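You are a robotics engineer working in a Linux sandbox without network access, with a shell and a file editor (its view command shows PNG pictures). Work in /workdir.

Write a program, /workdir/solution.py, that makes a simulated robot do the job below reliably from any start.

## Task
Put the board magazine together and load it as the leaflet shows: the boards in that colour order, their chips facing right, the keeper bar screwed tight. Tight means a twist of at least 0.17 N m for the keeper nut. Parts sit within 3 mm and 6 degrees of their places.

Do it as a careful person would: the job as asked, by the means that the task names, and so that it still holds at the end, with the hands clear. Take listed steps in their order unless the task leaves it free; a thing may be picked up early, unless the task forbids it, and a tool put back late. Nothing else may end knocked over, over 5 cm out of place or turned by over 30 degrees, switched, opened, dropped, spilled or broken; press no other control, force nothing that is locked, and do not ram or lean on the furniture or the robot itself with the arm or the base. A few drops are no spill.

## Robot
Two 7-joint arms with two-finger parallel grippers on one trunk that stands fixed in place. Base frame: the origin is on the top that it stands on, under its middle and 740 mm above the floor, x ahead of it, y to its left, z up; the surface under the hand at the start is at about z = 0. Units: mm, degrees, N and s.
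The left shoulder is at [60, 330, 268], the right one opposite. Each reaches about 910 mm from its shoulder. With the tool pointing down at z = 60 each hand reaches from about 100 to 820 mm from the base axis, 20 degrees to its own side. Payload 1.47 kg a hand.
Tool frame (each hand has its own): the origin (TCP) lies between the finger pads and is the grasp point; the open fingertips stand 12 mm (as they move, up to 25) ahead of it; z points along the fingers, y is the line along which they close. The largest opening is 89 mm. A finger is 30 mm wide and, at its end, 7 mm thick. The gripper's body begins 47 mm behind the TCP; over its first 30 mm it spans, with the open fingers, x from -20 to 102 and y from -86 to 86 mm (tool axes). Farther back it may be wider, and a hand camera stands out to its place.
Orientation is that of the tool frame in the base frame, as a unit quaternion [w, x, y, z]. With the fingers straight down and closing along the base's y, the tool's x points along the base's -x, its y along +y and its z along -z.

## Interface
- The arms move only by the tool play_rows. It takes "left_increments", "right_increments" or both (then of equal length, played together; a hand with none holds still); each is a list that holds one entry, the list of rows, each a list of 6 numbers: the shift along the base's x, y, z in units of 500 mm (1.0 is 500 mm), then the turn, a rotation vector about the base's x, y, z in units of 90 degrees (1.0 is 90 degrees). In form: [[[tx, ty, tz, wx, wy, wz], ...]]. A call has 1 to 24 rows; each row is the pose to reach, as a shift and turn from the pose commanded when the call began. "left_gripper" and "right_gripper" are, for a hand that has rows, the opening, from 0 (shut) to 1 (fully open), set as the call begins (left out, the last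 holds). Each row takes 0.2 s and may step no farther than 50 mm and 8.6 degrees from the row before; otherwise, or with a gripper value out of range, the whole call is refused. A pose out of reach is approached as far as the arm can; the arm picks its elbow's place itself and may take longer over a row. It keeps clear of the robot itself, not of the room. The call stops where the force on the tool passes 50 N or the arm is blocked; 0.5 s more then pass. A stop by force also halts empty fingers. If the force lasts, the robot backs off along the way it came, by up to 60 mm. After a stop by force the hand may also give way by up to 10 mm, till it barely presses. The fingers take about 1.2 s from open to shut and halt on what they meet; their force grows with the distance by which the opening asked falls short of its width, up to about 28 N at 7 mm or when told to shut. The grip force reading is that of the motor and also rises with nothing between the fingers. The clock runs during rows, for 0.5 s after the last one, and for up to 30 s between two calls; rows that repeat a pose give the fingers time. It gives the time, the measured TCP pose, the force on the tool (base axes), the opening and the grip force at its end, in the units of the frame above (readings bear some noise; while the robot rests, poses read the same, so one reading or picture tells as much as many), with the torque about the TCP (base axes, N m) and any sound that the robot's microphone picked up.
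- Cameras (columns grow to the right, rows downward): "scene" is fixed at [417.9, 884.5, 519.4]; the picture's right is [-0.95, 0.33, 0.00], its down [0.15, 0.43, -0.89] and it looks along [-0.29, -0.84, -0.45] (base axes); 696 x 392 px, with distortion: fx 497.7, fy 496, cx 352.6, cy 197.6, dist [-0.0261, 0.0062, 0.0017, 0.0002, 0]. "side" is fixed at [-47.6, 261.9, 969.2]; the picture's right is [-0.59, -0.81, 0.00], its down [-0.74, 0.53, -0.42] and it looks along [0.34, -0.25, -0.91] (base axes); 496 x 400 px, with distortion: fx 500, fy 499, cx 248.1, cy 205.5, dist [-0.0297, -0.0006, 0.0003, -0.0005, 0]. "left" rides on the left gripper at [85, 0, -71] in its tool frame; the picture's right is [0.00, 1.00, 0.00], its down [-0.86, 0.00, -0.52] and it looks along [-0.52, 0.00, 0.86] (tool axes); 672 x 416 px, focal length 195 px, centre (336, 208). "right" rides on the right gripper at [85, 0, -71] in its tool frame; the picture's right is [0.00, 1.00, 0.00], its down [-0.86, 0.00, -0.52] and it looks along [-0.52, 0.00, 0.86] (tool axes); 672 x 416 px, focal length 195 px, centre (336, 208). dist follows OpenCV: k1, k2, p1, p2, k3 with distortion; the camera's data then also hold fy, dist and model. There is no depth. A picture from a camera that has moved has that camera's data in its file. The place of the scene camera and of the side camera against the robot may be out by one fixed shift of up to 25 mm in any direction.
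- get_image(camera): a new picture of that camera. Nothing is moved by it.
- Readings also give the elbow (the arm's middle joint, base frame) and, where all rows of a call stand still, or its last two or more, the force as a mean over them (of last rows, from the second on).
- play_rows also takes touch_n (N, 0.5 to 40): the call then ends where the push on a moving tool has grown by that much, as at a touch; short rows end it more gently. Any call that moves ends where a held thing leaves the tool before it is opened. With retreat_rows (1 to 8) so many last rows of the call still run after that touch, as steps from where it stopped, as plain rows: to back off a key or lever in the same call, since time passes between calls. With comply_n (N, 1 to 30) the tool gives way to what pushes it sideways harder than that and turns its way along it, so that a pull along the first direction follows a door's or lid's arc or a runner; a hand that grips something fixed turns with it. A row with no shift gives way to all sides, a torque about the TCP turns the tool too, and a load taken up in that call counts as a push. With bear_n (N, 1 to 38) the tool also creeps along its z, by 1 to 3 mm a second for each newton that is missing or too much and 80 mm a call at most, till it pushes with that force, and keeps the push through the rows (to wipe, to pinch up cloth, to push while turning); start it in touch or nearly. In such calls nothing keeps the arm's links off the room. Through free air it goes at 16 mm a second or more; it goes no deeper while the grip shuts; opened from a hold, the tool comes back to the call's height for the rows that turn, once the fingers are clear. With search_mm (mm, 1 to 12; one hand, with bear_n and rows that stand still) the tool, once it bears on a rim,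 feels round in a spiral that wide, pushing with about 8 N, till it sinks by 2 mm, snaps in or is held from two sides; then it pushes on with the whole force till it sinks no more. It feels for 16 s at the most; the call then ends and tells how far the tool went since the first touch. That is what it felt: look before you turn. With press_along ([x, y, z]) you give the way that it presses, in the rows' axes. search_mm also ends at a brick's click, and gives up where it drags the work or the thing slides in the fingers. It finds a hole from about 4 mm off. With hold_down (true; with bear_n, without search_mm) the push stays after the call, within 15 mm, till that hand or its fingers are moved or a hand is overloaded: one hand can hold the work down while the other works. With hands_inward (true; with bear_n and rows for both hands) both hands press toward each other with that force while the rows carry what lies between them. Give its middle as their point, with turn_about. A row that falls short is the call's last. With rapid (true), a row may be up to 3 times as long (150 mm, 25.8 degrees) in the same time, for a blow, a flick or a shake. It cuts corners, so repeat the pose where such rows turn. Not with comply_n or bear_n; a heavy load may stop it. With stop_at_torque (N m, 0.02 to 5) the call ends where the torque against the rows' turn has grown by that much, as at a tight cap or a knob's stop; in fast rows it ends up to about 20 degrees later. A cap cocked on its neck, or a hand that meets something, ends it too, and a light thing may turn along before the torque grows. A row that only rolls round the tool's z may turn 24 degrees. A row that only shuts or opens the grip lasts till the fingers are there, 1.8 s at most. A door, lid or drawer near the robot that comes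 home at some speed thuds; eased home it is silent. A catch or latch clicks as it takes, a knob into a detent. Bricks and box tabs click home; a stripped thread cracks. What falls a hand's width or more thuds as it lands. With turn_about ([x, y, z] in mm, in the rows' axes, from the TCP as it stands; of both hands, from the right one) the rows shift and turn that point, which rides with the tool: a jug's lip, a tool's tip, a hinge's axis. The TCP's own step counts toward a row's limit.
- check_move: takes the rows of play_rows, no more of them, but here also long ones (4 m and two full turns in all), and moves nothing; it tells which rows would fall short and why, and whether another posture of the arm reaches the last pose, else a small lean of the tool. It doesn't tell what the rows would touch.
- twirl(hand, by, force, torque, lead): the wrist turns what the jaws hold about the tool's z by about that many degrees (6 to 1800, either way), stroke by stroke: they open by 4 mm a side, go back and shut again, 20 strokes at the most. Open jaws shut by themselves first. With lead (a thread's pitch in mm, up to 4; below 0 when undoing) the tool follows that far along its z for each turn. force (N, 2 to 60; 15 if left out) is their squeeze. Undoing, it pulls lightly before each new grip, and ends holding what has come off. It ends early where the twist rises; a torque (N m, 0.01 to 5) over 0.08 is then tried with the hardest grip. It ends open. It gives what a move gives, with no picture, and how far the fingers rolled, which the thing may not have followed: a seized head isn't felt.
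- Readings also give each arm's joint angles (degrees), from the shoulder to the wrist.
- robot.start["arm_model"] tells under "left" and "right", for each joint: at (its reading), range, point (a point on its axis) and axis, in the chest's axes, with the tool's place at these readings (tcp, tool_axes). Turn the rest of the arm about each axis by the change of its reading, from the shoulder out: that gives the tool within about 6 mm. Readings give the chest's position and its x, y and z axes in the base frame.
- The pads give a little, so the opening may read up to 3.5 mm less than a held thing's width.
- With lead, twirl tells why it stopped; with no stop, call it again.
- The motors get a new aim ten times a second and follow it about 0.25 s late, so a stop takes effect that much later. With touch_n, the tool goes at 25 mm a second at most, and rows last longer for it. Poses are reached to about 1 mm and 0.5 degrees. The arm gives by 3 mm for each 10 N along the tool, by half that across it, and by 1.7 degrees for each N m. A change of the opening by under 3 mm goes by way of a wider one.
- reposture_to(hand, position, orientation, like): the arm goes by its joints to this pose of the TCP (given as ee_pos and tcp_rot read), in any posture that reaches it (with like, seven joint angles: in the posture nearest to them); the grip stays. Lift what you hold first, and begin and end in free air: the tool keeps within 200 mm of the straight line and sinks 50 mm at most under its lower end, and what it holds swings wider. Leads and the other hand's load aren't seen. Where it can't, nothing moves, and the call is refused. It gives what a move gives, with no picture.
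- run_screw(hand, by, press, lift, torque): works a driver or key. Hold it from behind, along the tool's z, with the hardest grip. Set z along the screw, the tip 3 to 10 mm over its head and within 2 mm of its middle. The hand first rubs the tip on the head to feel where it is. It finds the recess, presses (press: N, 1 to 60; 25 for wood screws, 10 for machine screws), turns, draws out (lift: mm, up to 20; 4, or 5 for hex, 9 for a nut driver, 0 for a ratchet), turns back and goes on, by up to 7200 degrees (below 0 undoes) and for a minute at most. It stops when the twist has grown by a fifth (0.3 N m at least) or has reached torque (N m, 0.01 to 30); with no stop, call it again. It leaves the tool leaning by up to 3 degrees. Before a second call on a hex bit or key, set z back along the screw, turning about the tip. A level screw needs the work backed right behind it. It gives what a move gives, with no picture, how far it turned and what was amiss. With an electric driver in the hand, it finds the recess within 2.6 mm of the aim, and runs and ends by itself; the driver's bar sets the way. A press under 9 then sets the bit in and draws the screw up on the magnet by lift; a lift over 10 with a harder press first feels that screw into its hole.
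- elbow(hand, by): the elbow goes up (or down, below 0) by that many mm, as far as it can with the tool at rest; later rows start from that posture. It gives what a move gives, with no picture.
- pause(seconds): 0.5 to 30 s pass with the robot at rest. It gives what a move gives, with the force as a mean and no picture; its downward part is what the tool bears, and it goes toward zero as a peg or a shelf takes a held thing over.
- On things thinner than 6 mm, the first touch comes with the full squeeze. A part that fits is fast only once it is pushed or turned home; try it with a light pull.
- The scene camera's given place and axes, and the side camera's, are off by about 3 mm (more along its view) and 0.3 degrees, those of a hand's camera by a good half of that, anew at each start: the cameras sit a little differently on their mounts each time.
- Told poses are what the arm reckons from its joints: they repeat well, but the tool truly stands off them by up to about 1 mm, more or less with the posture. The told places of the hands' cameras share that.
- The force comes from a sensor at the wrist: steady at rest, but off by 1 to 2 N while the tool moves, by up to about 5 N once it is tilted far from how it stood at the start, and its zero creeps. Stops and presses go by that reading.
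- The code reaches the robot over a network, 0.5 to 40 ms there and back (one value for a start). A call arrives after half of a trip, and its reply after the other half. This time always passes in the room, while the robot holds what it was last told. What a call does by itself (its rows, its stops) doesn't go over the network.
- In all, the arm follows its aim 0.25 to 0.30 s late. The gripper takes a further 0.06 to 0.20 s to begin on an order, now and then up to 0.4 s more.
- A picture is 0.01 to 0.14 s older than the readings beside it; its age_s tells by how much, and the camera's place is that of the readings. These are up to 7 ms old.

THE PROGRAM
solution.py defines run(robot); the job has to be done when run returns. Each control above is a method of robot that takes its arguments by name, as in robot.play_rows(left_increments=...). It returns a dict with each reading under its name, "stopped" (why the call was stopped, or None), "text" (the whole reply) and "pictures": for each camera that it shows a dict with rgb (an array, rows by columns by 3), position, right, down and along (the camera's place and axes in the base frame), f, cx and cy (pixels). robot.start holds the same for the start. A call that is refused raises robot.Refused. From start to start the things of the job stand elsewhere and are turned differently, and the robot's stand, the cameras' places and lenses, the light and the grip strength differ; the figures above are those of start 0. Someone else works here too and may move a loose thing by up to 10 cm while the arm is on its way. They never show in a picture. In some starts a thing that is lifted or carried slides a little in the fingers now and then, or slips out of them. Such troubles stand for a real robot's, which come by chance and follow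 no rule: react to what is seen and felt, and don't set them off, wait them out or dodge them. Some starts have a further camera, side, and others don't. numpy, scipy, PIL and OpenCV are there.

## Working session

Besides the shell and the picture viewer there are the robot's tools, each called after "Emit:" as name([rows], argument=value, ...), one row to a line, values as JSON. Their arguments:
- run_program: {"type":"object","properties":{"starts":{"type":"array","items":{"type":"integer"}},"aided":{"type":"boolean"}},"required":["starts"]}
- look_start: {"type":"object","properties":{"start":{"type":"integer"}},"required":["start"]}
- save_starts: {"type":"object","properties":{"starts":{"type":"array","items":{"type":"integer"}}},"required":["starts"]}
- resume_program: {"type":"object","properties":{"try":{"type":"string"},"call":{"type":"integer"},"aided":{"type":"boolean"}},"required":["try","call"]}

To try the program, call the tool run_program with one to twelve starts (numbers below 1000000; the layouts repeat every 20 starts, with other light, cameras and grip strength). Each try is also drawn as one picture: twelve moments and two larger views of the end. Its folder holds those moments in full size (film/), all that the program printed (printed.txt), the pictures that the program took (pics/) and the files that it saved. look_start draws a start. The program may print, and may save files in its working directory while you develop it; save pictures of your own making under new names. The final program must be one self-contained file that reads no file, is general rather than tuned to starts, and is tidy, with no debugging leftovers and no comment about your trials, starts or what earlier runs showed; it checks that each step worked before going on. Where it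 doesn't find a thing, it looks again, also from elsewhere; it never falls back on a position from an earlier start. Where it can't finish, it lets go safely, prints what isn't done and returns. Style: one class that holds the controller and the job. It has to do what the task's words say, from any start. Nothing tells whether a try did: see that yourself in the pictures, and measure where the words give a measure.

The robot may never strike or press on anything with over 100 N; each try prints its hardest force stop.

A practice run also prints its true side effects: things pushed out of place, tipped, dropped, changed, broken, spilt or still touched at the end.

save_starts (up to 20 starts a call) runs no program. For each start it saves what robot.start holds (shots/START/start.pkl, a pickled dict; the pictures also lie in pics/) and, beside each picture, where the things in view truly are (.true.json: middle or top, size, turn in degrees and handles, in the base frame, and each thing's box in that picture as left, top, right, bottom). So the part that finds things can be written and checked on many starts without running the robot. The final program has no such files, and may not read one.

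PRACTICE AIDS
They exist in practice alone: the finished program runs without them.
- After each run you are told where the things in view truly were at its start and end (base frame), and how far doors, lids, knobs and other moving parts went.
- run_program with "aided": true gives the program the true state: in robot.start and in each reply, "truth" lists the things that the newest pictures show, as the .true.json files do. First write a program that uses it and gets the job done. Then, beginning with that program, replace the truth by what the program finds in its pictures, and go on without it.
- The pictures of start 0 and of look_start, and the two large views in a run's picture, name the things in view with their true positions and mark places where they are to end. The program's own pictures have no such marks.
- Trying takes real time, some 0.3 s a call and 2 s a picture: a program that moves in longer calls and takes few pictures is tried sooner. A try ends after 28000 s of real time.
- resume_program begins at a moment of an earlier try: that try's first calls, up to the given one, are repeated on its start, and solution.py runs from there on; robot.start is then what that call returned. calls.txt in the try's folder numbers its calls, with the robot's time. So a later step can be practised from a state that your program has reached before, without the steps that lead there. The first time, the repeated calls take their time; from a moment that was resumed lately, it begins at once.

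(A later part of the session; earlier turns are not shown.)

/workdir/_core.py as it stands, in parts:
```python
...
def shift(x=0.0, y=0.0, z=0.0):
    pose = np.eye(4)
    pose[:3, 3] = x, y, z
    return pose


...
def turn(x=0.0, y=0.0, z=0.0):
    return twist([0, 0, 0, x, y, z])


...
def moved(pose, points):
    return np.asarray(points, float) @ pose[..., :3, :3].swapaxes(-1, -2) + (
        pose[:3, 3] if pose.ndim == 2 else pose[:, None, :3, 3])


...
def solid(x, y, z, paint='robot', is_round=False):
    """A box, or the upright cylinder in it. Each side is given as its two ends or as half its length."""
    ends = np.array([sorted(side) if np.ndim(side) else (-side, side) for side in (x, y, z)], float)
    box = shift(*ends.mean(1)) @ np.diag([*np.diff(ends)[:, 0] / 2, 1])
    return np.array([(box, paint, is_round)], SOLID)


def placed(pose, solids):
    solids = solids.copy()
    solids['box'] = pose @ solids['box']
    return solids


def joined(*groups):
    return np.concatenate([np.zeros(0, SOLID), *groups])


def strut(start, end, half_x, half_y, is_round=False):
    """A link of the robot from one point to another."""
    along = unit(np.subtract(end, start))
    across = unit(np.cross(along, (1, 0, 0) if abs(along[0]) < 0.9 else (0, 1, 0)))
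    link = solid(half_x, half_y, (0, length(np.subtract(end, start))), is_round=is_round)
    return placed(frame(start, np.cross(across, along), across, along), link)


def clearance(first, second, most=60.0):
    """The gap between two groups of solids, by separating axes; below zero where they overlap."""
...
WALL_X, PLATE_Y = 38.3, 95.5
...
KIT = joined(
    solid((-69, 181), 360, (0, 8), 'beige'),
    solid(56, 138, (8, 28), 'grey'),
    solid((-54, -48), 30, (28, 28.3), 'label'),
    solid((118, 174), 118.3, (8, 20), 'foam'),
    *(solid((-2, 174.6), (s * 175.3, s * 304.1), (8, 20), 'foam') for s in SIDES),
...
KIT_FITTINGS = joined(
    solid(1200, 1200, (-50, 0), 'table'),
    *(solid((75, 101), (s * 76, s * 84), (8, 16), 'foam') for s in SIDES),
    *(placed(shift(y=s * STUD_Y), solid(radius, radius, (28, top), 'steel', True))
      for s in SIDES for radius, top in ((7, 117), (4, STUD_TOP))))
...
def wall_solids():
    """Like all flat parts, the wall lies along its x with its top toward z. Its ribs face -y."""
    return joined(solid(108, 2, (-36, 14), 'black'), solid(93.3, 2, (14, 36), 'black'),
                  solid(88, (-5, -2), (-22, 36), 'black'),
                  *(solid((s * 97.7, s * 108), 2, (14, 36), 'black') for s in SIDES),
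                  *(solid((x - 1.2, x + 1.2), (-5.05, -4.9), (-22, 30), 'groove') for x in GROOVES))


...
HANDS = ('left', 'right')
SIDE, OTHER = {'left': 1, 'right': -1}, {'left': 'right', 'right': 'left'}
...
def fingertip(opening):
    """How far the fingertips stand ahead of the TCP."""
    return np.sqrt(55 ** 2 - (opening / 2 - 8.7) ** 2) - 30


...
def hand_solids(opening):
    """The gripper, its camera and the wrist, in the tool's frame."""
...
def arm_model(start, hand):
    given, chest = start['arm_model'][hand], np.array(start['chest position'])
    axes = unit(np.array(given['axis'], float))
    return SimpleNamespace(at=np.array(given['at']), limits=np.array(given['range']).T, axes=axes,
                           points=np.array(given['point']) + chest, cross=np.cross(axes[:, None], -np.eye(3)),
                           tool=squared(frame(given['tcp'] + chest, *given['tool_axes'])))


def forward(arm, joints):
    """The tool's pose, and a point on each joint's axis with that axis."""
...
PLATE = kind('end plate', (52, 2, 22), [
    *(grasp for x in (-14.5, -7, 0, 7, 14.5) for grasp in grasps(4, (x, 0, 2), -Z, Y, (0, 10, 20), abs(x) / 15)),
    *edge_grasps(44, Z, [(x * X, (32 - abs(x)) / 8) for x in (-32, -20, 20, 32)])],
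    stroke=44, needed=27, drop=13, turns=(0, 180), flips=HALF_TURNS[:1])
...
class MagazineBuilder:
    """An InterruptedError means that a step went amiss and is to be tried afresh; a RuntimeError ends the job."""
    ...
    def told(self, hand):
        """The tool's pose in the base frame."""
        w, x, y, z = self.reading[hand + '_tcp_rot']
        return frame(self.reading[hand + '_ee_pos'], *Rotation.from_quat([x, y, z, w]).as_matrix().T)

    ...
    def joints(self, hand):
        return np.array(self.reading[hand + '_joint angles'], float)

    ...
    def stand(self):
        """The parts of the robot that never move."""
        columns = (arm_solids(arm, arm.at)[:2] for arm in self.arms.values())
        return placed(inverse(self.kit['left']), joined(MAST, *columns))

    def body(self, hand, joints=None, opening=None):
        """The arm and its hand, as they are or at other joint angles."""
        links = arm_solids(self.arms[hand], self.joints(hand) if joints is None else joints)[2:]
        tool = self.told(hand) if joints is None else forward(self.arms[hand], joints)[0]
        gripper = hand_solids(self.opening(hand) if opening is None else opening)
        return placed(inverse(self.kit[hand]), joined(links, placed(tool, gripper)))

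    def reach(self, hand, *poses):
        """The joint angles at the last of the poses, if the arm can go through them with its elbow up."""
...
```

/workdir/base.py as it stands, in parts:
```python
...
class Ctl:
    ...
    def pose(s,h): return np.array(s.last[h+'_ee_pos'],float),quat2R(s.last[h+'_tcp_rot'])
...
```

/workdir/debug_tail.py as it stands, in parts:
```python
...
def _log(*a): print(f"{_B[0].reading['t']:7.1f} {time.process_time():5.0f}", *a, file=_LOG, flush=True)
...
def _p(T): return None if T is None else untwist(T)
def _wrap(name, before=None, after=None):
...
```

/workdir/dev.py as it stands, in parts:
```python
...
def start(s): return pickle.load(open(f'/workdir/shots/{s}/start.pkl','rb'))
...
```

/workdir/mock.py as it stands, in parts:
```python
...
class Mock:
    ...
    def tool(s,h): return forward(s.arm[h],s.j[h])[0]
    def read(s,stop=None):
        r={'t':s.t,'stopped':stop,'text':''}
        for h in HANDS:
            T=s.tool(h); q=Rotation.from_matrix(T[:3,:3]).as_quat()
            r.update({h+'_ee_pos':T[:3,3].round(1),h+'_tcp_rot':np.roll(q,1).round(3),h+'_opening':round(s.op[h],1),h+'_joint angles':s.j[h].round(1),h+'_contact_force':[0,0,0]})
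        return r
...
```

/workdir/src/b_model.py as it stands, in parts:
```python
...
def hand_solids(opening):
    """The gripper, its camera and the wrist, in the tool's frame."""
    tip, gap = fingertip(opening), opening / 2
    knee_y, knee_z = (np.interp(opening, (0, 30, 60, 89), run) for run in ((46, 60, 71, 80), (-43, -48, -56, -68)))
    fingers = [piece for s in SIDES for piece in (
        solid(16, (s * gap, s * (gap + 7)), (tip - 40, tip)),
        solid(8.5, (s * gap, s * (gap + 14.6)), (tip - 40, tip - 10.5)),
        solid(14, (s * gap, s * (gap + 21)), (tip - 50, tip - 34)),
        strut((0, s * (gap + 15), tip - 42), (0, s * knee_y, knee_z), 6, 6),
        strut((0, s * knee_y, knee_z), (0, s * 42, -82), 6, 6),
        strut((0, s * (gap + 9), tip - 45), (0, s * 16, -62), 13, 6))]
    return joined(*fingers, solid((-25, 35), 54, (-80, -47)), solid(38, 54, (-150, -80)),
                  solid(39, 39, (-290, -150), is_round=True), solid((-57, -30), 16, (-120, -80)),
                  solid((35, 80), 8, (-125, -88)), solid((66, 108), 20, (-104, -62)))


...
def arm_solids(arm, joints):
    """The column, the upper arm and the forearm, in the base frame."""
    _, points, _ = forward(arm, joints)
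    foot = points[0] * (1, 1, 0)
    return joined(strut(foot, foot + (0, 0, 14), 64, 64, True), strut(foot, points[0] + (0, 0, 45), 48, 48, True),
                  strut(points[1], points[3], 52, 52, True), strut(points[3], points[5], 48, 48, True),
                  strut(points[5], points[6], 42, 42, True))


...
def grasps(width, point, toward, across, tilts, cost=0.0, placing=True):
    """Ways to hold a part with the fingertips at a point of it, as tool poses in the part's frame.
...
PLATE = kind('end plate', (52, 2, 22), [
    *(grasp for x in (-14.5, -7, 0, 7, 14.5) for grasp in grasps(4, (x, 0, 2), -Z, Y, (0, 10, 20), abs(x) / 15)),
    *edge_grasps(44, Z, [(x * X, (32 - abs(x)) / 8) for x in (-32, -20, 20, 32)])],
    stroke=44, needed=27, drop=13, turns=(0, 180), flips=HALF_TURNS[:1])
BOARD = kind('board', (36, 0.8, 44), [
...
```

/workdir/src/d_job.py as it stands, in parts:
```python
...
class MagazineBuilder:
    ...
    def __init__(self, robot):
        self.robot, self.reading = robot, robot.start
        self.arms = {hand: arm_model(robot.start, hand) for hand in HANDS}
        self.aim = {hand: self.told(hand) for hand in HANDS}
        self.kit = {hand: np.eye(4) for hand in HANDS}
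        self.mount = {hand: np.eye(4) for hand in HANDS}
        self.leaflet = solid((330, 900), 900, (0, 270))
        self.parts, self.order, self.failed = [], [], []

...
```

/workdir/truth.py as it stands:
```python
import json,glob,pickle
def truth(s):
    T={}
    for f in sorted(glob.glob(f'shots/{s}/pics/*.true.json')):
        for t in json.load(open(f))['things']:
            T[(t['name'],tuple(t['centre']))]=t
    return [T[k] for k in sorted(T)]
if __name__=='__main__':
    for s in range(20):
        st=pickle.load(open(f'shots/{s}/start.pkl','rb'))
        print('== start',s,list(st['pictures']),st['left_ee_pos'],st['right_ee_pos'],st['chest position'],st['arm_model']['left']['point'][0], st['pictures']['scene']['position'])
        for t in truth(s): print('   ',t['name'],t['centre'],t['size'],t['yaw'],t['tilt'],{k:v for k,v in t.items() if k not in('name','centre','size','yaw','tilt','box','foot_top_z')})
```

```bash
cd /workdir && mkdir -p m && cat > dbg1.py <<'E'
from dev import *
class R:
    class Refused(Exception): pass
    def check_move(s,**k): return {'text':''}
for S in range(20):
    r=R(); r.start=start(S); b=MagazineBuilder(r)
    out=[]
    for h in HANDS:
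        B=b.body(h)
        out.append((h,b.told(h)[:3,3].round(),round(clearance(B,b.stand())),round(clearance(B,b.leaflet)),round(clearance(B,b.body(OTHER[h]))),[round(clearance(B[i:i+1],b.stand())) for i in range(3)]))
    print(S,out)
E
python3 dbg1.py
```

```text
0 [('left', array([452., 238., 263.]), -60, -19, 60, [-60, 60, 60]), ('right', array([ 364., -143.,  337.]), -57, 55, 60, [-57, 60, 60])]
1 [('left', array([405., 223., 293.]), -56, 11, 60, [-56, 60, 60]), ('right', array([ 426., -182.,  275.]), -60, -7, 60, [-60, 60, 60])]
2 [('left', array([436., 155., 292.]), -48, 11, 60, [-48, 60, 60]), ('right', array([ 403., -228.,  286.]), -64, 4, 60, [-64, 60, 60])]
3 [('left', array([388.,  53., 331.]), -46, 49, 60, [-46, 60, 60]), ('right', array([ 379., -266.,  323.]), -65, 41, 60, [-65, 60, 60])]
4 [('left', array([435., 159., 291.]), -48, 9, 60, [-48, 60, 60]), ('right', array([ 460., -178.,  265.]), -62, -17, 60, [-62, 60, 60])]
5 [('left', array([377., 107., 311.]), -51, 30, 60, [-51, 60, 60]), ('right', array([ 353., -169.,  327.]), -60, 45, 60, [-60, 60, 60])]
6 [('left', array([386.,  66., 283.]), -46, 1, 60, [-46, 60, 60]), ('right', array([ 383., -259.,  313.]), -65, 31, 60, [-65, 60, 60])]
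7 [('left', array([388., 250., 332.]), -65, 50, 60, [-65, 60, 60]), ('right', array([380., -93., 313.]), -50, 31, 60, [-50, 60, 60])]
8 [('left', array([357., 161., 342.]), -59, 60, 60, [-59, 60, 60]), ('right', array([ 364., -146.,  334.]), -57, 52, 60, [-57, 60, 60])]
9 [('left', array([428., 176., 259.]), -50, -23, 60, [-50, 60, 60]), ('right', array([ 439., -148.,  258.]), -55, -24, 60, [-55, 60, 60])]
10 [('left', array([408., 218., 269.]), -55, -13, 60, [-55, 60, 60]), ('right', array([ 410., -215.,  260.]), -63, -22, 60, [-63, 60, 60])]
11 [('left', array([360., 155., 345.]), -58, 60, 60, [-58, 60, 60]), ('right', array([ 412., -212.,  292.]), -63, 10, 60, [-63, 60, 60])]
12 [('left', array([369., 132., 324.]), -56, 42, 60, [-56, 60, 60]), ('right', array([ 436., -250.,  292.]), -65, 10, 60, [-65, 60, 60])]
13 [('left', array([417., 200., 266.]), -53, -16, 60, [-53, 60, 60]), ('right', array([ 428., -177.,  278.]), -59, -4, 60, [-59, 60, 60])]
14 [('left', array([430., 173., 263.]), -49, -19, 60, [-49, 60, 60]), ('right', array([ 373., -118.,  321.]), -53, 39, 60, [-53, 60, 60])]
15 [('left', array([448., 218., 318.]), -56, 37, 60, [-56, 60, 60]), ('right', array([ 353., -168.,  337.]), -60, 55, 60, [-60, 60, 60])]
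16 [('left', array([390., 250., 306.]), -58, 24, 60, [-58, 60, 60]), ('right', array([ 378., -103.,  317.]), -51, 35, 60, [-51, 60, 60])]
17 [('left', array([375., 272., 360.]), -60, 60, 60, [-60, 60, 60]), ('right', array([ 376., -109.,  298.]), -53, 16, 60, [-53, 60, 60])]
18 [('left', array([361., 152., 340.]), -58, 58, 60, [-58, 60, 60]), ('right', array([ 373., -119.,  354.]), -54, 60, 60, [-54, 60, 60])]
19 [('left', array([419., 196., 253.]), -52, -29, 60, [-52, 60, 60]), ('right', array([ 365., -142.,  321.]), -57, 39, 60, [-57, 60, 60])]
```

```bash
cd /workdir && python3 - <<'E'
import re
p='src/b_model.py'; s=open(p).read()
s=s.replace("""                  strut(points[1], points[3], 52, 52, True), strut(points[3], points[5], 48, 48, True),
                  strut(points[5], points[6], 42, 42, True))""","""                  strut(0.55 * points[1] + 0.45 * points[3], points[3], 52, 52, True),
                  strut(points[3], points[5], 48, 48, True), strut(points[5], points[6], 42, 42, True))""")
open(p,'w').write(s)
p='src/d_job.py'; s=open(p).read()
s=s.replace("self.leaflet = solid((330, 900), 900, (0, 270))","self.leaflet = joined()")
open(p,'w').write(s)
E
python3 dbg1.py | head -3; time python3 mock.py 0; cat m/log0.txt | cut -c1-220 | head -70
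```

```text
0 [('left', array([452., 238., 263.]), 60, 60, 60, [60, 60, 60]), ('right', array([ 364., -143.,  337.]), 60, 60, 60, [60, 60, 60])]
1 [('left', array([405., 223., 293.]), 60, 60, 60, [60, 60, 60]), ('right', array([ 426., -182.,  275.]), 60, 60, 60, [60, 60, 60])]
2 [('left', array([436., 155., 292.]), 60, 60, 60, [60, 60, 60]), ('right', array([ 403., -228.,  286.]), 60, 60, 60, [60, 60, 60])]
the leaflet shows green, green, blue, red, green, blue, blue, red
  MOCK 62 hand right wall10 -1.7 [135.4  -0.3 101. ]
the right hand has no free way; trying again
stopped, as the end plate cannot be passed to the other hand. Not done: the end plates, the boards, the keeper bar, the keeper nuts
0 sim 187 real 29 pictures 30
    1.5     1     l elbow {'by': 22.39771432049622} [452.4 238.1 263.2] F [0, 0, 0] op 88.8 [13, -14, 0, 126, 0, 68, -167]  
    4.0     1     l play_  [300.2 149.4 390.1] F [0, 0, 0] op 88.8 [20, -33, 11, 120, 6, 93, -150]  
    4.0     1   fit register 1 0.26 moved [-4.4  0.3 -0.2 -0.   0.   0. ] at [-4.4  0.3 -0.2 -0.   0.   0. ]
    4.0     1   fit register 1 0.23 moved [19.8 -5.9 -0.  -0.1  0.1 -0. ] at [19.8 -5.9 -0.  -0.1  0.1 -0. ]
    4.0     1   look 0 l False [215.4 149.3 461.3] kit [0. 0. 0. 0. 0. 0.]
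    8.9     3     l play_  [ 97.4 132.7 392.8] F [0, 0, 0] op 88.8 [-24, -42, 24, 121, 16, 97, -30]  
   13.0     3     l play_  [ 96.6 210.7 391.9] F [0, 0, 0] op 88.8 [-62, -52, 32, 122, 26, 104, 56]  
   14.5     3     l elbow {'by': 46.8780970756568} [ 96.6 210.7 391.9] F [0, 0, 0] op 88.8 [0, -38, 0, 124, 0, 95, 90]  
   14.5     3   look 1 l True [ 97.3 295.4 462. ] kit [231.91 118.95  -0.31  -0.06   0.08   0.02]
   18.0     3     l play_  [ 67.2 151.6 389.9] F [0, 0, 0] op 88.8 [28, -44, -8, 126, -6, 97, 22]  
   18.0     4   look 2 l True [152.1 149.9 461.7] kit [232.87 122.16  -1.71   0.14  -0.06   0.04]
   18.0     4 park left
   23.2     4     l elbow {'by': 63.44957665879008} [ 18.3 438.9 350.2] F [0, 0, 0] op 88.8 [-50, -35, 0, 128, 0, 87, -50]  
   23.2     4 mount [ 0.84  0.11 -1.17  0.06  0.08  0.11] ['[233.97 119.57  -0.16  -0.06  -0.17  -0.07]', '[233.44 120.05   0.24  -0.    -0.04  -0.03]', '[233.73 120.5   -0.5    0.02  -0.12  -0.01]']
   24.7     4     r elbow {'by': 4.781007648765581} [ 130.5 -262.   336.7] F [0, 0, 0] op 88.8 [28, -24, 3, 122, 1, 82, -150]  
   26.4     4     r play_  [  66.9 -269.   389.4] F [0, 0, 0] op 88.8 [29, -33, 5, 120, 3, 93, -146]  
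   26.4     5   look 3 r True [ -21.1 -270.9  460.7] kit [235.33 122.81   0.83   0.24   0.02   0.17]
   31.3     5     r play_  [  95.2 -373.4  391. ] F [0, 0, 0] op 88.8 [-14, -39, 18, 122, 12, 96, -25]  
   35.4     5     r play_  [  92.5 -451.   391.2] F [0, 0, 0] op 88.8 [-51, -48, 28, 122, 20, 101, 62]  
   36.9     5     r elbow {'by': 30.172380343826376} [  92.5 -451.   391.2] F [0, 0, 0] op 88.8 [0, -38, 0, 124, 0, 95, 90]  
   36.9     6   look 4 r True [  98.8 -536.   461.4] kit [230.29 122.06   0.58   0.07  -0.     0.07]
   40.4     6     r play_  [  69.3 -391.6  390.3] F [0, 0, 0] op 88.8 [28, -43, -8, 125, -6, 98, 22]  
   40.4     6   look 5 r True [ 152.8 -389.3  460.5] kit [231.18 116.72  -1.25  -0.3    0.09   0.09]
   40.4     6 park right
   45.4     6     r elbow {'by': 63.90552681917859} [  17.3 -678.8  347.9] F [0, 0, 0] op 88.8 [-47, -35, -2, 128, -1, 87, -49]  
   45.4     6 mount [-0.84 -1.4  -0.83  0.05 -0.28  0.12] ['[234.49 120.41  -0.06   0.06   0.07  -0.07]', '[234.9  120.48  -0.17   0.03  -0.19  -0.18]', '[234.86 119.68  -0.16  -0.11   0.05  -0.15]']
   50.3     7     r play_  [ 207.1 -366.8  324.4] F [0, 0, 0] op 88.8 [-10, -23, 22, 123, 1, 74, -99]  
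   53.8     7     r play_  [100.4 -99.9 300.2] F [0, 0, 0] op 88.8 [13, -16, 39, 120, 0, 65, -128]  
   55.3     7     r elbow {'by': 4.109722965458559} [100.4 -99.9 300.1] F [0, 0, 0] op 88.8 [40, -12, 16, 120, -7, 65, -122]  
   55.3     7   look 6 r True [   1.  -100.5  351.5] kit [234.26 120.5   -0.08   0.05   0.08  -0.08]
   55.3     7 racks ['red', 'blue', 'blue', 'green', 'green', 'red', 'green', 'blue'] ['green', 'green', 'blue', 'red', 'green', 'blue', 'blue', 'red']
   55.3    11   likeliest 6 6 [-134.  -124.1    7.1    0.7    1.   -43. ] lean 1 0.85 612
   55.3    15   likeliest 6 6 [-179.5  330.1    6.1    0.6    1.8   40.2] lean 2 0.84 207
   55.3    15 INSTALL wall0  goal [-38.3   0.   50.    0.    0.   90. ]
   55.3    15 take wall0 right cost 2.4 op 17 w 7 tip [ 0.  -1.5 12. ] z [  0.   0. -10.] x [ 0. 10.  0.]
   60.0    15     r play_  [131.2   0.1 141. ] F [0, 0, 0] op 21.0 [36, 21, 22, 107, -9, 54, -28]  
   60.0    16   look 7 r True [131.   87.1 212.1] kit [233.97 120.11  -0.48   0.    -0.02  -0.1 ]
   60.0    16   likeliest 1 1 [131.7  -0.2  44.    3.    3.   89.9] lean 4 0.99 2200
   60.9    16 MOCK hand right wall10 -1.7 [135.4  -0.3 101. ]
   62.4    16     r play_ {'touch_n': 6} [135.5   0.   97.3] F [0, 0, 0] op 21.0 [36, 25, 21, 109, -11, 48, -27]  
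   63.7    16     r play_  [130.7  -0.1  98.1] F [0, 0, 0] op 17.0 [37, 24, 21, 109, -12, 48, -26]  
   65.6    16     r play_ {'touch_n': 6} [131.1   0.   80.9] F [0, 0, 0] op 17.0 [37, 26, 21, 110, -13, 46, -25]  
   65.6    16 MOCK gripped wall [ 0.1 -1.6 36.5] 1
   66.3    16     r play_  [130.7  -0.1  80.8] F [0, 0, 0] op 7 [37, 26, 21, 110, -12, 46, -25]  
   76.0    16     l play_  [  6.3 122.4 164.4] F [0, 0, 0] op 70.0 [-44, -52, 32, 164, 46, 94, 32]  
   77.5    16     l elbow {'by': 28.094191088765058} [  6.3 122.4 164.4] F [0, 0, 0] op 70.0 [-10, -45, 1, 167, 31, 78, 49]  
   77.5    17   look 8 l True [ 44.4 226.9 175.7] kit [233.83 120.19  -0.05   0.03   0.03  -0.09]
   77.5    18   look 9 r True [-38.1  86.8 196.1] kit [233.95 119.68  -0.31   0.05  -0.05  -0.11]
   77.5    18   fit line_up 2 0.94 moved [-0.1  0.4 -0.2  0.  -0.1 -0.1] at [-38.8   0.1  88.1  -0.   -0.3  89.9]
   81.1    18     l play_  [ 67.4  74.2 164. ] F [0, 0, 0] op 70.0 [3, -14, 7, 144, 25, 77, 33]  
   81.1    19   look 10 l True [158.8 137.4 175.8] kit [234.   120.21  -0.07   0.05  -0.01  -0.07]
   81.1    20   look 11 r True [-37.6  87.1 181.6] kit [233.99 119.71  -0.43   0.1   -0.04  -0.08]
   81.1    20   fit line_up 2 0.99 moved [-0.1 -0.   0.1 -0.1  0.  -0. ] at [-38.4  -0.1  74.1  -0.2  -0.1  90. ]
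   82.0    20 lower drop 0 hold change [-0.2  0.2 -0.1 -0.1 -0.1  0.1]
   84.9    20     r play_ {'touch_n': 5} [-35.7   0.4  86.9] F [0, 0, 0] op 7 [42, 14, 31, 127, -11, 41, -9]  
   84.9    20 lowered True [ 0.8 -0.   0.1 -0.2  0.1  0.2]
   84.9    20 MOCK released wall [-37.5   0.1  49.9   0.2   0.4  90.1]
   85.6    20     r play_  [-35.9   0.5  87. ] F [0, 0, 0] op 13.0 [42, 14, 31, 127, -11, 41, -9]  
   87.3    21   look 12 r True [-36.2  86.8 218.4] kit [233.95 119.72  -0.27  -0.01  -0.07  -0.14]
   87.3    22   look 13 l True [158.8 137.4 175.9] kit [234.   120.22  -0.05   0.05   0.01  -0.07]
   87.3    22   fit inspect 2 0.94 moved [ 0.1 -0.8  0.1  0.3  0.1  0.1] at [-37.5   0.1  50.1   0.1   0.3  90.1]
   87.3    22 HOME wall0 [0.8 0.1 0.1] 0.4
   87.3    22 INSTALL wall1  goal [ 38.3   0.   50.    0.    0.  -90. ]
   87.3    22 take wall1 right cost 1.3 op 25 w 7 tip [ 0.  -1.5 12. ] z [  0.   0. -10.] x [-0. 10.  0.]
   87.3    22 park left
   92.5    22     l elbow {'by': 12.091343906024804} [ 14.8 439.7 349.6] F [0, 0, 0] op 70.0 [-50, -35, 0, 128, 0, 87, -50]  
   94.8    22     r play_  [161.   -0.2 140.3] F [0, 0, 0] op 25.0 [32, 24, 24, 102, -12, 56, -29]  
   94.8    23   look 14 r True [160.   86.5 211.4] kit [233.91 120.13  -0.65   0.06  -0.05  -0.13]
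   94.8    23   likeliest 1 1 [159.4  -0.   44.5   3.7  -3.8 -89.9] lean 5 0.98 2467
   97.2    23     r play_ {'touch_n': 6} [154.4   0.1  97.5] F [0, 0, 0] op 25.0 [33, 27, 23, 106, -14, 50, -27]  
real	0m29.021s
user	0m41.220s
sys	0m0.456s
```

```bash
cd /workdir && cat > lg.sh <<'E'
#!/bin/bash
# lg.sh file from to [regex-exclude]
awk -v a=${2:-0} -v b=${3:-1e9} '$1>=a && $1<=b' $1 | grep -Ev "${4:-elbow|  look|park}" | sed -E 's/F \[0, 0, 0\] //; s/ +/ /g; s/\[ /[/g; s/ \]/]/g' | cut -c1-${W:-190}
E
chmod +x lg.sh; ./lg.sh m/log0.txt 112 200
```

```text
 114.4 26 l play_ [147.4 76.4 196.4] op 70.0 [-35, -11, 44, 130, 24, 79, 33] 
 114.4 27 fit line_up 2 0.99 moved [-0. 0.1 0.1 0.2 0.1 0.1] at [38.7 0.1 73.8 0.2 -0.1 -89.9]
 115.3 27 lower drop 0 hold change [-0.2 -0. -0.5 0.5 0.1 0.]
 118.2 27 r play_ {'touch_n': 5} [36.7 -0.2 87.5] op 7 [34, 19, 32, 121, -14, 44, -15] 
 118.2 27 lowered True [-0.3 0. 0.2 0.2 -0.3 0.]
 118.2 27 MOCK released wall [37.9 0. 49.8 -0.1 0.3 -90.]
 118.9 27 r play_ [36.5 0.8 87.8] op 13.0 [34, 19, 32, 121, -14, 44, -15] 
 123.1 28 l play_ [112.3 105.5 164.7] op 70.0 [-39, -16, 37, 142, 36, 78, 34] 
 124.6 29 fit inspect 2 0.97 moved [0.1 -0.6 0.2 -0.2 0.1 -0.] at [37.7 -0.1 50.3 -0.1 0.3 -90.]
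 124.6 29 HOME wall1 [-0.6 -0.1 0.3] 0.3
 124.6 29 INSTALL plate2 goal [0. 95.5 64. 0. 0. -0.1]
 124.6 30 take plate2 right cost 29.4 op 22 w 4 tip [-7. 0. 2.] z [0. 0. -10.] x [0. 10. 0.]
 130.2 30 !! take the right hand has no free way
 130.2 31 take plate2 right cost 29.7 op 22 w 4 tip [0. 0. 2.] z [0. 1.7 -9.8] x [0. 9.8 1.7]
 135.1 31 r play_ [-39.4 209. 170.2] op 22.0 [49, 41, 42, 82, -32, 57, 5] 
 136.2 31 r play_ [-35.9 210.9 115.3] op 22.0 [49, 47, 40, 81, -33, 53, 5] 
 136.2 32 likeliest 1 1 [-36. 224.9 30.5 0.3 0.4 90.2] lean 0 1.0 554
 138.6 32 r play_ {'touch_n': 6} [-36. 218.9 69.4] op 22.0 [51, 52, 38, 80, -35, 50, 6] 
 139.9 32 r play_ [-36.2 218.1 69.9] op 22.0 [51, 52, 38, 80, -35, 50, 6] 
 141.6 32 r play_ {'touch_n': 6} [-35.9 220.6 57.5] op 22.0 [52, 53, 37, 79, -36, 49, 6] 
 141.6 32 MOCK gripped end plate [-0.3 0. 27.5] 3
 142.3 32 r play_ [-35.9 220.8 56.9] op 4 [52, 53, 37, 79, -36, 49, 6] 
 143.6 32 HAND_OVER plate2
 151.4 33 l play_ [141.2 62.7 324.5] op 70.0 [-44, -22, 33, 127, 50, 102, 52] 
 152.9 34 likeliest 2 2 [96. -59.6 260.2 0.3 0.2 60.] lean 0 0.95 387
 154.8 36 likeliest 2 2 [96.1 -60.5 259.8 -0.2 0. 60.] lean 0 0.99 362
 156.7 39 likeliest 2 2 [96.4 -59.7 259.7 0.1 -0. 60.2] lean 0 0.99 350
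 158.6 41 likeliest 2 2 [95.9 -60.4 260.6 -0.2 0.1 60.3] lean 0 0.99 358
 158.6 41 !! hand_over the end plate cannot be passed to the other hand
 174.2 41 r play_ {'touch_n': 5} [-36.3 220.4 57.9] op 4 [44, 60, 51, 78, -50, 55, 12] 
 174.2 41 MOCK released end plate [-35.7 225.1 30.2 0.1 0.1 90.1]
 174.9 41 r play_ [-36.1 220.6 57.8] op 12.0 [44, 60, 51, 78, -50, 55, 13] 
```

```bash
cd /workdir && grep -n -i "plate" job.py | head -20; cat > dbg2.py <<'E'
from dev import *
W=[placed(shift(WALL_X*s,0,50)@turn(z=-90*s),wall_solids()) for s in (1,-1)]
obs=joined(KIT,KIT_FITTINGS,*W)
for g in PLATE.grasps:
    tip=moved(g.pose,(0,0,fingertip(g.width)))
    if not g.placing or abs(g.pose[2,2])<.999 or g.pose[0,0]<0: continue
    T=shift(0,95.5,64)@g.pose
    H=placed(T,hand_solids(10))
    print(tip,[round(clearance(H[i:i+1],obs,9),1) for i in range(12)],[round(clearance(placed(shift(z=z),H),obs,9),1) for z in range(0,40,4)])
E
python3 dbg2.py
```

```text
[0. 0. 2.] [9, 9, 9, 9, 9, 9, 9, np.float64(1.4), np.float64(-5.0), np.float64(-12.2), 9, np.float64(0.7)] [np.float64(-12.2), np.float64(-10.0), np.float64(-10.0), np.float64(-10.0), np.float64(-10.0), np.float64(-9.9), np.float64(-6.9), np.float64(-3.9), np.float64(-2.0), np.float64(-0.8)]
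[-7.  0.  2.] [9, 9, 9, 9, 9, 9, 9, np.float64(1.4), np.float64(-5.0), np.float64(-6.0), 9, np.float64(0.7)] [np.float64(-6.0), np.float64(-6.0), np.float64(-5.7), np.float64(-5.0), np.float64(-3.0), np.float64(-3.0), np.float64(-3.0), np.float64(-3.0), np.float64(-2.0), np.float64(-0.8)]
[7. 0. 2.] [9, 9, 9, 9, 9, 9, 9, np.float64(1.4), np.float64(-5.0), np.float64(-6.0), 9, np.float64(0.7)] [np.float64(-6.0), np.float64(-6.0), np.float64(-5.7), np.float64(-5.0), np.float64(-3.0), np.float64(-3.0), np.float64(-3.0), np.float64(-3.0), np.float64(-2.0), np.float64(-0.8)]
[-14.5   0.    2. ] [np.float64(2.8), 9, 9, 9, 9, 9, np.float64(5.8), np.float64(3.2), np.float64(-5.0), np.float64(1.5), 9, np.float64(0.7)] [np.float64(-5.0), np.float64(-5.0), np.float64(-5.0), np.float64(-5.0), np.float64(-2.0), np.float64(-2.0), np.float64(-2.0), np.float64(-2.0), np.float64(-2.0), np.float64(-0.8)]
[14.5  0.   2. ] [np.float64(2.8), 9, 9, 9, 9, 9, np.float64(5.8), np.float64(3.2), np.float64(-5.0), np.float64(1.5), 9, np.float64(0.7)] [np.float64(-5.0), np.float64(-5.0), np.float64(-5.0), np.float64(-5.0), np.float64(-2.0), np.float64(-2.0), np.float64(-2.0), np.float64(-2.0), np.float64(-2.0), np.float64(-0.8)]
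```

```bash
cd /workdir && ls; ls runs runs/011_start1 | head -40; grep -l "14.5" *.py | head; grep -h -i -A12 "plate" runs/011_start1/printed.txt | cut -c1-200 | head -50
```

```text
_core.py
base.py
build.sh
cal0.pkl
cam.py
dbg1.py
dbg2.py
debug_tail.py
dev.py
edgefit.py
job.py
kin.py
lg.sh
log.txt
m
m2.py
meas.py
mock.py
mont.py
pics
rect.py
runs
shots
show.py
solution.py
src
start0
t1.py
t2.py
t3.py
t4.py
t5.py
t6.py
t7.py
t8.py
tints.pkl
truth.py
v
runs:
002_start0
003_start0
004_start0
005_start0
006_start0
007_start0
008_start0
009_start0
010_start0
011_start1
011_start2
011_start3
011_start4
012_start0

runs/011_start1:
calls.txt
film
film.png
log.txt
pics
printed.txt
shots.pkl
solution.py
_core.py
```

```bash
cd /workdir && grep -n -i -B1 -A3 "plate" runs/011_start1/solution.py | cut -c1-220 | head -60; grep -n -i -A16 "plate" runs/011_start1/log.txt | cut -c1-200 | head -40
```

```text
88-        if c.last[h+'_opening']<1.5:
89:            log('LOST'); robot.pause(seconds=1); c.go(h,c.pose(h)[0]+[0,0,60]); c.shot(h,f'lost{len(c.shots)}',['board','wall','plate','bar']); return True
90-    def insert(h,P,R,entry,name,kind):
91-        c.go(h,P+[0,0,entry+12],R); see(h,name+'a',kind)
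92-        if lost(h): return
--
136-            c.go(h,G+[0,0,150],Rt,grip=16/88.8)
137:            c.go(h,G+[0,0,20],Rt); see(h,f'plate{s}pre','plate')
138-            c.move(h,G,touch_n=5,hold=1)
139:            c.grip(h,0); g=c.pose(h)[0]; see(h,f'plate{s}g','plate')
140-            c.rel(h,[0,0,40],step=20)
141-            c.go(h,G+[0,0,150],Rt)
142-            if not lost(h):
--
145-                c.go(h,[P[0],P[1],215],R)
146:                insert(h,P,R,44,f'plate{s}','plate')
147-                c.grip(h,12)
148-            raise_park(h)
149-        src=[(46,200,'green'),(126,200,'green'),(46,280,'blue'),(126,280,'red'),(46,-200,'green'),(126,-200,'blue'),(46,-280,'blue'),(126,-280,'red')]
45:HELD plate-1pre end plate tool [-14.64   0.76  56.64] kit [ -36. -225.   30.] -90.0 0 op 15.7
46-55.5 r  [197.7 -90.7  66.3] e[-0.3 -0.2 -0.2] r[-0.14 -0.    0.14] F [0.0, 0.0, -0.3] T [0.0, 0.01, 0.01] op 15.7 J [38, -20, 25, 166, 15, 33, -41] 
47-56.7 r grip [197.7 -90.6  66.3]  F [-0.1, 0.2, 0.0] T [-0.03, 0.0, -0.01] op 3.8 J [38, -20, 25, 166, 15, 33, -41] 
48:HELD plate-1g end plate tool [-14.3    0.26  36.34] kit [ -36. -225.   30.] -90.0 0 op 3.8
49-57.8 r  [197.4 -90.  106.3] e[-0.6  0.5 -0.2] r[-0.14 -0.    0.14] F [0.3, -0.2, -0.5] T [0.03, 0.05, 0.0] op 3.8 J [39, -29, 22, 164, 15, 44, -41] 
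50-59.1 r  [198.2 -90.2 216.4] e[ 0.2  0.3 -0.1] r[-0.16 -0.    0.16] F [0.1, 0.0, -0.2] T [0.0, 0.02, 0.0] op 3.8 J [39, -41, 17, 152, 12, 68, -41] 
51-62.3 r  [219.1  24.6 214.4] e[-0.5  0.4 -0.6] r[-0.11  0.11 -0.11] F [0.1, 0.1, -0.2] T [-0.02, 0.02, 0.0] op 3.8 J [55, -14, 9, 134, 2, 60, -116] 
52-63.5 r  [219.9  23.9 155.5] e[ 0.3 -0.3 -0.8] r[-0.11  0.   -0.11] F [0.1, 0.1, -0.4] T [-0.02, 0.03, 0.0] op 3.8 J [55, -10, 10, 140, 2, 49, -116] 
53:HELD plate-1a end plate tool [-15.1   1.2  35.5] kit [  1. -95. 120.] 0.0 0 op 3.8
54-64.6 r  [219.3  24.1 147.4] e[-0.3 -0.1  0.1] r[-0.11  0.   -0.11] F [-0.2, 0.1, -0.4] T [-0.02, -0.03, 0.0] op 3.8 J [55, -9, 10, 140, 2, 48, -115] 
55-69.2 r bear [219.7  25.  100.4]  F [-2.1, -4.5, 10.0] T [-0.14, 0.06, 0.01] op 3.8 J [54, -3, 11, 143, 0, 39, -114] 
56-   left [0.1 0.8 0.1]
57:HELD plate-1b end plate tool [-15.3   1.1  36.4] kit [  1. -94.  64.] 0.0 0 op 3.8
58-71.2 r grip [219.7  24.9 100.4]  F [-0.1, 0.3, 0.1] T [-0.05, -0.02, 0.0] op 11.9 J [54, -3, 11, 143, 0, 39, -114] 
59-72.6 r  [219.6  24.3 225.7] e[-0.1 -0.6 -4.3] r[ 0.11 -0.    0.  ] F [0.1, 0.1, -0.3] T [-0.02, 0.02, 0.0] op 11.9 J [54, -15, 10, 133, 3, 62, -116] 
60-75.6 r  [ 299.4 -450.5  329.5] e[-0.6 -0.5 -0.5] r[0.23 0.   0.  ] F [0.1, 0.0, -0.2] T [-0.01, 0.01, 0.0] op 11.9 J [44, -63, -37, 132, -34, 103, -163] 
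61-right every row is in reach
62-80.0 r  [198.4 330.9 216.2] e[ 0.4  0.4 -0.3] r[0.08 0.24 0.16] F [0.0, 0.4, -0.4] T [-0.06, 0.0, 0.0] op 16.1 J [69, 47, 18, 50, -13, 83, -6] 
63-81.6 r  [197.7 331.1  86.9] e[-0.3  0.6  0.4] r[ 0.08 -0.08  0.16] F [0.0, 0.4, 0.0] T [-0.06, 0.0, 0.0] op 16.1 J [67, 51, 17, 66, -15, 64, -4] 
64:HELD plate1pre end plate tool [13.82  0.26 56.92] kit [-36. 225.  30.] -90.0 0 op 16.1
65-83.2 r  [198.8 330.3  66.8] e[ 0.8 -0.2  0.3] r[-0.02 -0.14  0.12] F [0.2, 0.2, 0.1] T [-0.04, 0.02, 0.01] op 16.1 J [67, 52, 17, 67, -15, 62, -4] 
66-84.6 r grip [198.8 330.3  66.8]  F [0.1, 0.2, 0.0] T [-0.05, 0.0, 0.0] op 3.8 J [67, 52, 17, 67, -15, 62, -4] 
67:HELD plate1g end plate tool [14.7  -0.86 36.8 ] kit [-36. 225.  30.] -90.0 0 op 3.8
68-85.7 r  [198.9 330.5 107.2] e[0.9 0.  0.7] r[-0.02 -0.14  0.12] F [0.1, 0.0, -0.5] T [-0.03, 0.02, -0.01] op 3.8 J [67, 50, 18, 65, -15, 67, -4] 
69-87.0 r  [197.9 330.5 217.1] e[-0.1  0.   0.6] r[ 0.   -0.16  0.32] F [0.3, 0.1, -0.4] T [-0.02, 0.04, -0.01] op 3.8 J [69, 47, 18, 50, -13, 83, -6] 
70-90.2 r  [249.3 216.4 215.6] e[0.6 0.1 0.6] r[ 0.    0.   -0.11] F [0.3, 0.1, -0.2] T [-0.02, 0.04, 0.0] op 3.8 J [43, 25, 34, 90, -14, 69, -99] 
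71-91.4 r  [248.6 216.2 156.5] e[-0.1 -0.1 -0.3] r[ 0.    0.   -0.23] F [0.1, 0.1, -0.4] T [-0.03, 0.01, 0.0] op 3.8 J [43, 28, 33, 96, -17, 60, -97] 
72:HELD plate1a end plate tool [14.6   0.74 36.5 ] kit [  0.  97. 120.] 0.0 0 op 3.8
73-92.5 r  [248.7 216.7 147.7] e[ 0.   0.4 -0.1] r[ 0.    0.   -0.23] F [0.1, 0.2, -0.6] T [-0.03, 0.01, 0.0] op 3.8 J [43, 28, 33, 96, -17, 59, -97] 
74-97.1 r bear [249.1 215.2 105.6]  F [-0.5, -2.9, 0.7] T [-0.07, 0.07, 0.06] op 3.8 J [44, 32, 31, 99, -19, 54, -96] 
75-   left [ 0.4 -1.1  4.8]
76-98.7 r bear [249.2 215.2 100.9]  F [-0.8, -4.3, 4.4] T [-0.18, 0.15, 0.06] op 3.8 J [44, 32, 31, 99, -20, 54, -96] 
77-   left [ 0.5 -1.1  0.1]
78:HELD plate1b end plate tool [14.05  0.92 36.95] kit [ 1. 96. 64.] 0.0 0 op 3.8
79-100.7 r grip [249.2 215.  100.9]  F [0.1, 0.2, -0.1] T [-0.03, 0.02, 0.0] op 11.9 J [44, 32, 31, 99, -20, 54, -96] 
80-102.1 r  [248.3 215.7 228.1] e[-0.9  0.7 -1.9] r[ 0.46 -0.11  0.11] F [0.2, 0.1, -0.2] T [-0.02, 0.03, 0.0] op 11.9 J [42, 24, 35, 89, -14, 70, -99] 
81-106.1 r  [ 300.4 -449.2  329.6] e[ 0.4  0.8 -0.4] r[ 0.11 -0.11  0.11] F [0.1, 0.2, -0.4] T [-0.04, 0.02, 0.0] op 11.9 J [44, -63, -37, 132, -33, 102, -163] 
82-108.1 l  [279.8 319.3 199.3] e[-0.2 -0.7 -0.7] r[ 0.    0.23 -0.11] F [-0.2, 0.0, 0.2] T [-0.01, -0.04, -0.01] op 25.5 J [54, -70, -39, 159, -36, 87, -138] 
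83-109.3 l  [279.5 319.6 135.1] e[-0.5 -0.4  0.1] r[-0.11 -0.11  0.  ] F [0.0, -0.2, 0.0] T [0.03, 0.01, -0.01] op 25.5 J [50, -68, -49, 167, -46, 77, -138] 
84-HELD board0pre red finished board tool [-0.33 -4.43 83.11] kit [ 46. 195.  52.] 0.0 6 op 25.5
```

```bash
cd /workdir && python3 - <<'E'
p='src/b_model.py'; s=open(p).read()
s=s.replace("""        solid(14, (s * gap, s * (gap + 21)), (tip - 50, tip - 34)),
""","""        solid(6, (s * gap, s * (gap + 21)), (tip - 50, tip - 34)),
""").replace("strut((0, s * (gap + 9), tip - 45), (0, s * 16, -62), 13, 6)","strut((0, s * (gap + 8), tip - 40), (0, s * 16, -62), 14, 6)")
s=s.replace("""    *(grasp for x in (-14.5, -7, 0, 7, 14.5) for grasp in grasps(4, (x, 0, 2), -Z, Y, (0, 10, 20), abs(x) / 15)),""",
"""    *(grasp for x in (-15, 15) for grasp in grasps(4, (x, 0, 6), -Z, Y, (0, 10, 20))),""")
s=s.replace("stroke=44, needed=27, drop=13","stroke=44, needed=26, drop=17")
open(p,'w').write(s)
E
python3 dbg2.py; time python3 mock.py 0;  grep -E "take|!!|lower|HOME" m/log0.txt | sed -E 's/ +/ /g' | cut -c1-150 | tail -n +9
```

```text
[-15.   0.   6.] [np.float64(2.3), 9, 9, 9, 9, 9, np.float64(5.3), np.float64(3.6), np.float64(2.0), np.float64(2.0), 9, np.float64(1.5)] [np.float64(1.5), np.float64(1.8), np.float64(2.0), np.float64(2.0), np.float64(2.3), np.float64(3.6), np.float64(3.6), np.float64(3.6), np.float64(3.6), np.float64(3.6)]
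[15.  0.  6.] [np.float64(2.3), 9, 9, 9, 9, 9, np.float64(5.3), np.float64(3.6), np.float64(2.0), np.float64(2.0), 9, np.float64(1.5)] [np.float64(1.5), np.float64(1.8), np.float64(2.0), np.float64(2.0), np.float64(2.3), np.float64(3.6), np.float64(3.6), np.float64(3.6), np.float64(3.6), np.float64(3.6)]
the leaflet shows green, green, blue, red, green, blue, blue, red
  MOCK 64 hand right wall10 -2.1 [134.4  -0.3  92.3]
the right hand has no free way; trying again
the right hand has no free way; trying again
the right hand has no free way; trying again
the right hand has no free way; trying again
the right hand has no free way; trying again
the right hand has no free way; trying again
the right hand has no free way; trying again
the right hand has no free way; trying again
the right hand has no free way; trying again
the right hand has no free way; trying again
the right hand has no free way; trying again
the right hand has no free way; trying again
the right hand has no free way; trying again
the right hand has no free way; trying again
the right hand has no free way; trying again
the right hand has no free way; trying again
stopped, as the end plate could not be put in. Not done: the end plates, the boards, the keeper bar, the keeper nuts
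0 sim 139 real 32 pictures 21
 123.8 30 take plate2 right cost 5.0 op 22 w 4 tip [-15. 0. 6.] z [ 0. 0. -10.] x [ 0. 10. 0.]
 129.6 30 !! take the right hand has no free way
 129.6 30 take plate2 right cost 5.5 op 22 w 4 tip [-15. 0. 6.] z [ 0. 0. -10.] x [ -0. -10. 0.]
 129.6 31 !! take the right hand has no free way
 129.6 31 take plate2 right cost 6.4 op 22 w 4 tip [15. 0. 6.] z [ 0. 0. -10.] x [ 0. 10. 0.]
 129.6 31 !! take the right hand has no free way
 129.6 32 take plate2 right cost 6.9 op 22 w 4 tip [15. 0. 6.] z [ 0. 0. -10.] x [ -0. -10. 0.]
 129.6 32 !! take the right hand has no free way
 129.6 32 take plate2 right cost 11.0 op 22 w 4 tip [-15. 0. 6.] z [ 0. 0. -10.] x [ 0. 10. 0.]
 129.6 33 !! take the right hand has no free way
 129.6 33 take plate2 right cost 11.5 op 22 w 4 tip [-15. 0. 6.] z [ 0. 0. -10.] x [ -0. -10. 0.]
 129.6 34 !! take the right hand has no free way
 129.6 34 take plate2 right cost 12.4 op 22 w 4 tip [15. 0. 6.] z [ 0. 0. -10.] x [ 0. 10. 0.]
 129.6 34 !! take the right hand has no free way
 129.6 35 take plate2 right cost 12.9 op 22 w 4 tip [15. 0. 6.] z [ 0. 0. -10.] x [ -0. -10. 0.]
 129.6 35 !! take the right hand has no free way
 129.6 35 take plate2 right cost 17.0 op 22 w 4 tip [-15. 0. 6.] z [ 0. 0. -10.] x [ 0. 10. 0.]
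 129.6 36 !! take the right hand has no free way
 129.6 36 take plate2 right cost 17.5 op 22 w 4 tip [-15. 0. 6.] z [ 0. 0. -10.] x [ -0. -10. 0.]
 129.6 37 !! take the right hand has no free way
 129.6 37 take plate2 right cost 18.4 op 22 w 4 tip [15. 0. 6.] z [ 0. 0. -10.] x [ 0. 10. 0.]
 129.6 37 !! take the right hand has no free way
 129.6 38 take plate2 right cost 18.9 op 22 w 4 tip [15. 0. 6.] z [ 0. 0. -10.] x [ -0. -10. 0.]
 129.6 38 !! take the right hand has no free way
 129.6 38 take plate2 right cost 23.0 op 22 w 4 tip [-15. 0. 6.] z [ 0. 0. -10.] x [ 0. 10. 0.]
 129.6 39 !! take the right hand has no free way
 129.6 39 take plate2 right cost 23.5 op 22 w 4 tip [-15. 0. 6.] z [ 0. 0. -10.] x [ -0. -10. 0.]
 129.6 40 !! take the right hand has no free way
 129.6 40 take plate2 right cost 24.4 op 22 w 4 tip [15. 0. 6.] z [ 0. 0. -10.] x [ 0. 10. 0.]
 129.6 40 !! take the right hand has no free way
 129.6 41 take plate2 right cost 24.9 op 22 w 4 tip [15. 0. 6.] z [ 0. 0. -10.] x [ -0. -10. 0.]
 129.6 41 !! take the right hand has no free way
 129.6 41 !! install the end plate could not be put in
real	0m32.088s
user	0m40.696s
sys	0m0.460s
```

```bash
cd /workdir && cat >> debug_tail.py <<'E'
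def _why(self, r, hand, goal, opening, obstacles):
    if r is not None: return
    final = self.reach(hand, goal)
    if final is None: return _log('  noroute: goal out of reach', hand, _p(goal))
    B = self.body(hand, final, opening); gaps = np.array([[clearance(B[i:i+1], obstacles[j:j+1], 20) for j in range(len(obstacles))] for i in range(len(B))])
    i, j = np.unravel_index(gaps.argmin(), gaps.shape)
    _log('  noroute', hand, 'from', self.tool(hand)[:3, 3], self.joints(hand).round(), 'to', goal[:3, 3], final.round(), 'gap', gaps.min().round(1), 'piece', i, 'vs', obstacles['paint'][j], obstacles['box'][j, :3, 3])
_wrap('route', after=_why)
E
python3 mock.py 0 | tail -1; grep noroute m/log0.txt | sed -E 's/ +/ /g' | cut -c1-250 | head -6
```

```text
0 sim 139 real 34 pictures 21
 87.3 23 noroute right from [-32.5 0. 147.8] [ 40. 7. 33. 124. -4. 50. -15.] to [161. -0. 140.8] [ 47. 22. 8. 103. -4. 55. -34.] gap -34.4 piece 20 vs robot [119.8 111. 259.4]
 123.8 30 noroute right from [ 38.3 -0.4 147.5] [ 31. 13. 35. 118. -9. 52. -19.] to [-36. 210. 120.6] [-68. -74. 99. 61. 71. 90. -37.] gap -31.3 piece 17 vs robot [-91.9 216.9 476.5]
 129.6 31 noroute right from [ 38.3 -0.4 147.5] [ 31. 13. 35. 118. -9. 52. -19.] to [-36. 210. 120.6] [-68. -74. 99. 61. 71. 90. -37.] gap 18.2 piece 1 vs robot [-293.9 -120.4 309.9]
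 129.6 32 noroute right from [ 38.3 -0.4 147.5] [ 31. 13. 35. 118. -9. 52. -19.] to [-36. 210. 120.6] [-68. -74. 99. 61. 72. 90. 143.] gap 18.0 piece 1 vs robot [-293.9 -120.4 309.9]
 129.6 32 noroute right from [ 38.3 -0.4 147.5] [ 31. 13. 35. 118. -9. 52. -19.] to [-36. 210. 120.6] [-68. -74. 99. 61. 72. 90. 143.] gap 18.0 piece 1 vs robot [-293.9 -120.4 309.9]
 129.6 33 noroute right from [ 38.3 -0.4 147.5] [ 31. 13. 35. 118. -9. 52. -19.] to [-36. 240. 120.6] [-79. -88. 71. 42. 103. 105. -30.] gap 20 piece 0 vs beige [56. 0. 4.]
```

```bash
cd /workdir && python3 - <<'E'
from dev import *
st=start(0)
for h in HANDS:
    a=arm_model(st,h); T,p,ax=forward(a,np.zeros(7)); print(h,T[:3].round(1).tolist()); print(np.c_[p,ax].round(2).tolist())
E
```

```text
left [[-1.0, -0.0, 0.0, -41.0], [0.0, -1.0, 0.0, 330.1], [0.0, 0.0, 1.0, 1150.4]]
[[60.0, 330.2, 268.1, 0.0, 0.0, -1.0], [60.0, 330.2, 268.1, -0.0, 1.0, -0.0], [59.99, 330.24, 561.14, -0.0, 0.0, -1.0], [112.49, 330.15, 561.15, 0.0, 1.0, 0.0], [35.05, 330.21, 903.62, -0.0, -0.0, -1.0], [35.05, 330.21, 903.62, 0.0, 1.0, -0.0], [-41.0, 330.17, 1000.64, -0.0, -0.0, -1.0]]
right [[-1.0, 0.0, -0.0, -40.9], [-0.0, -1.0, -0.0, -329.7], [-0.0, -0.0, 1.0, 1150.3]]
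[[60.0, -329.8, 268.1, 0.0, 0.0, 1.0], [60.0, -329.8, 268.1, -0.0, 1.0, 0.0], [60.04, -329.74, 561.13, 0.0, 0.0, 1.0], [112.59, -329.79, 561.11, 0.0, 1.0, 0.0], [35.14, -329.85, 903.6, 0.0, -0.0, 1.0], [35.14, -329.85, 903.6, 0.0, 1.0, 0.0], [-40.86, -329.77, 1000.53, -0.0, -0.0, 1.0]]
```

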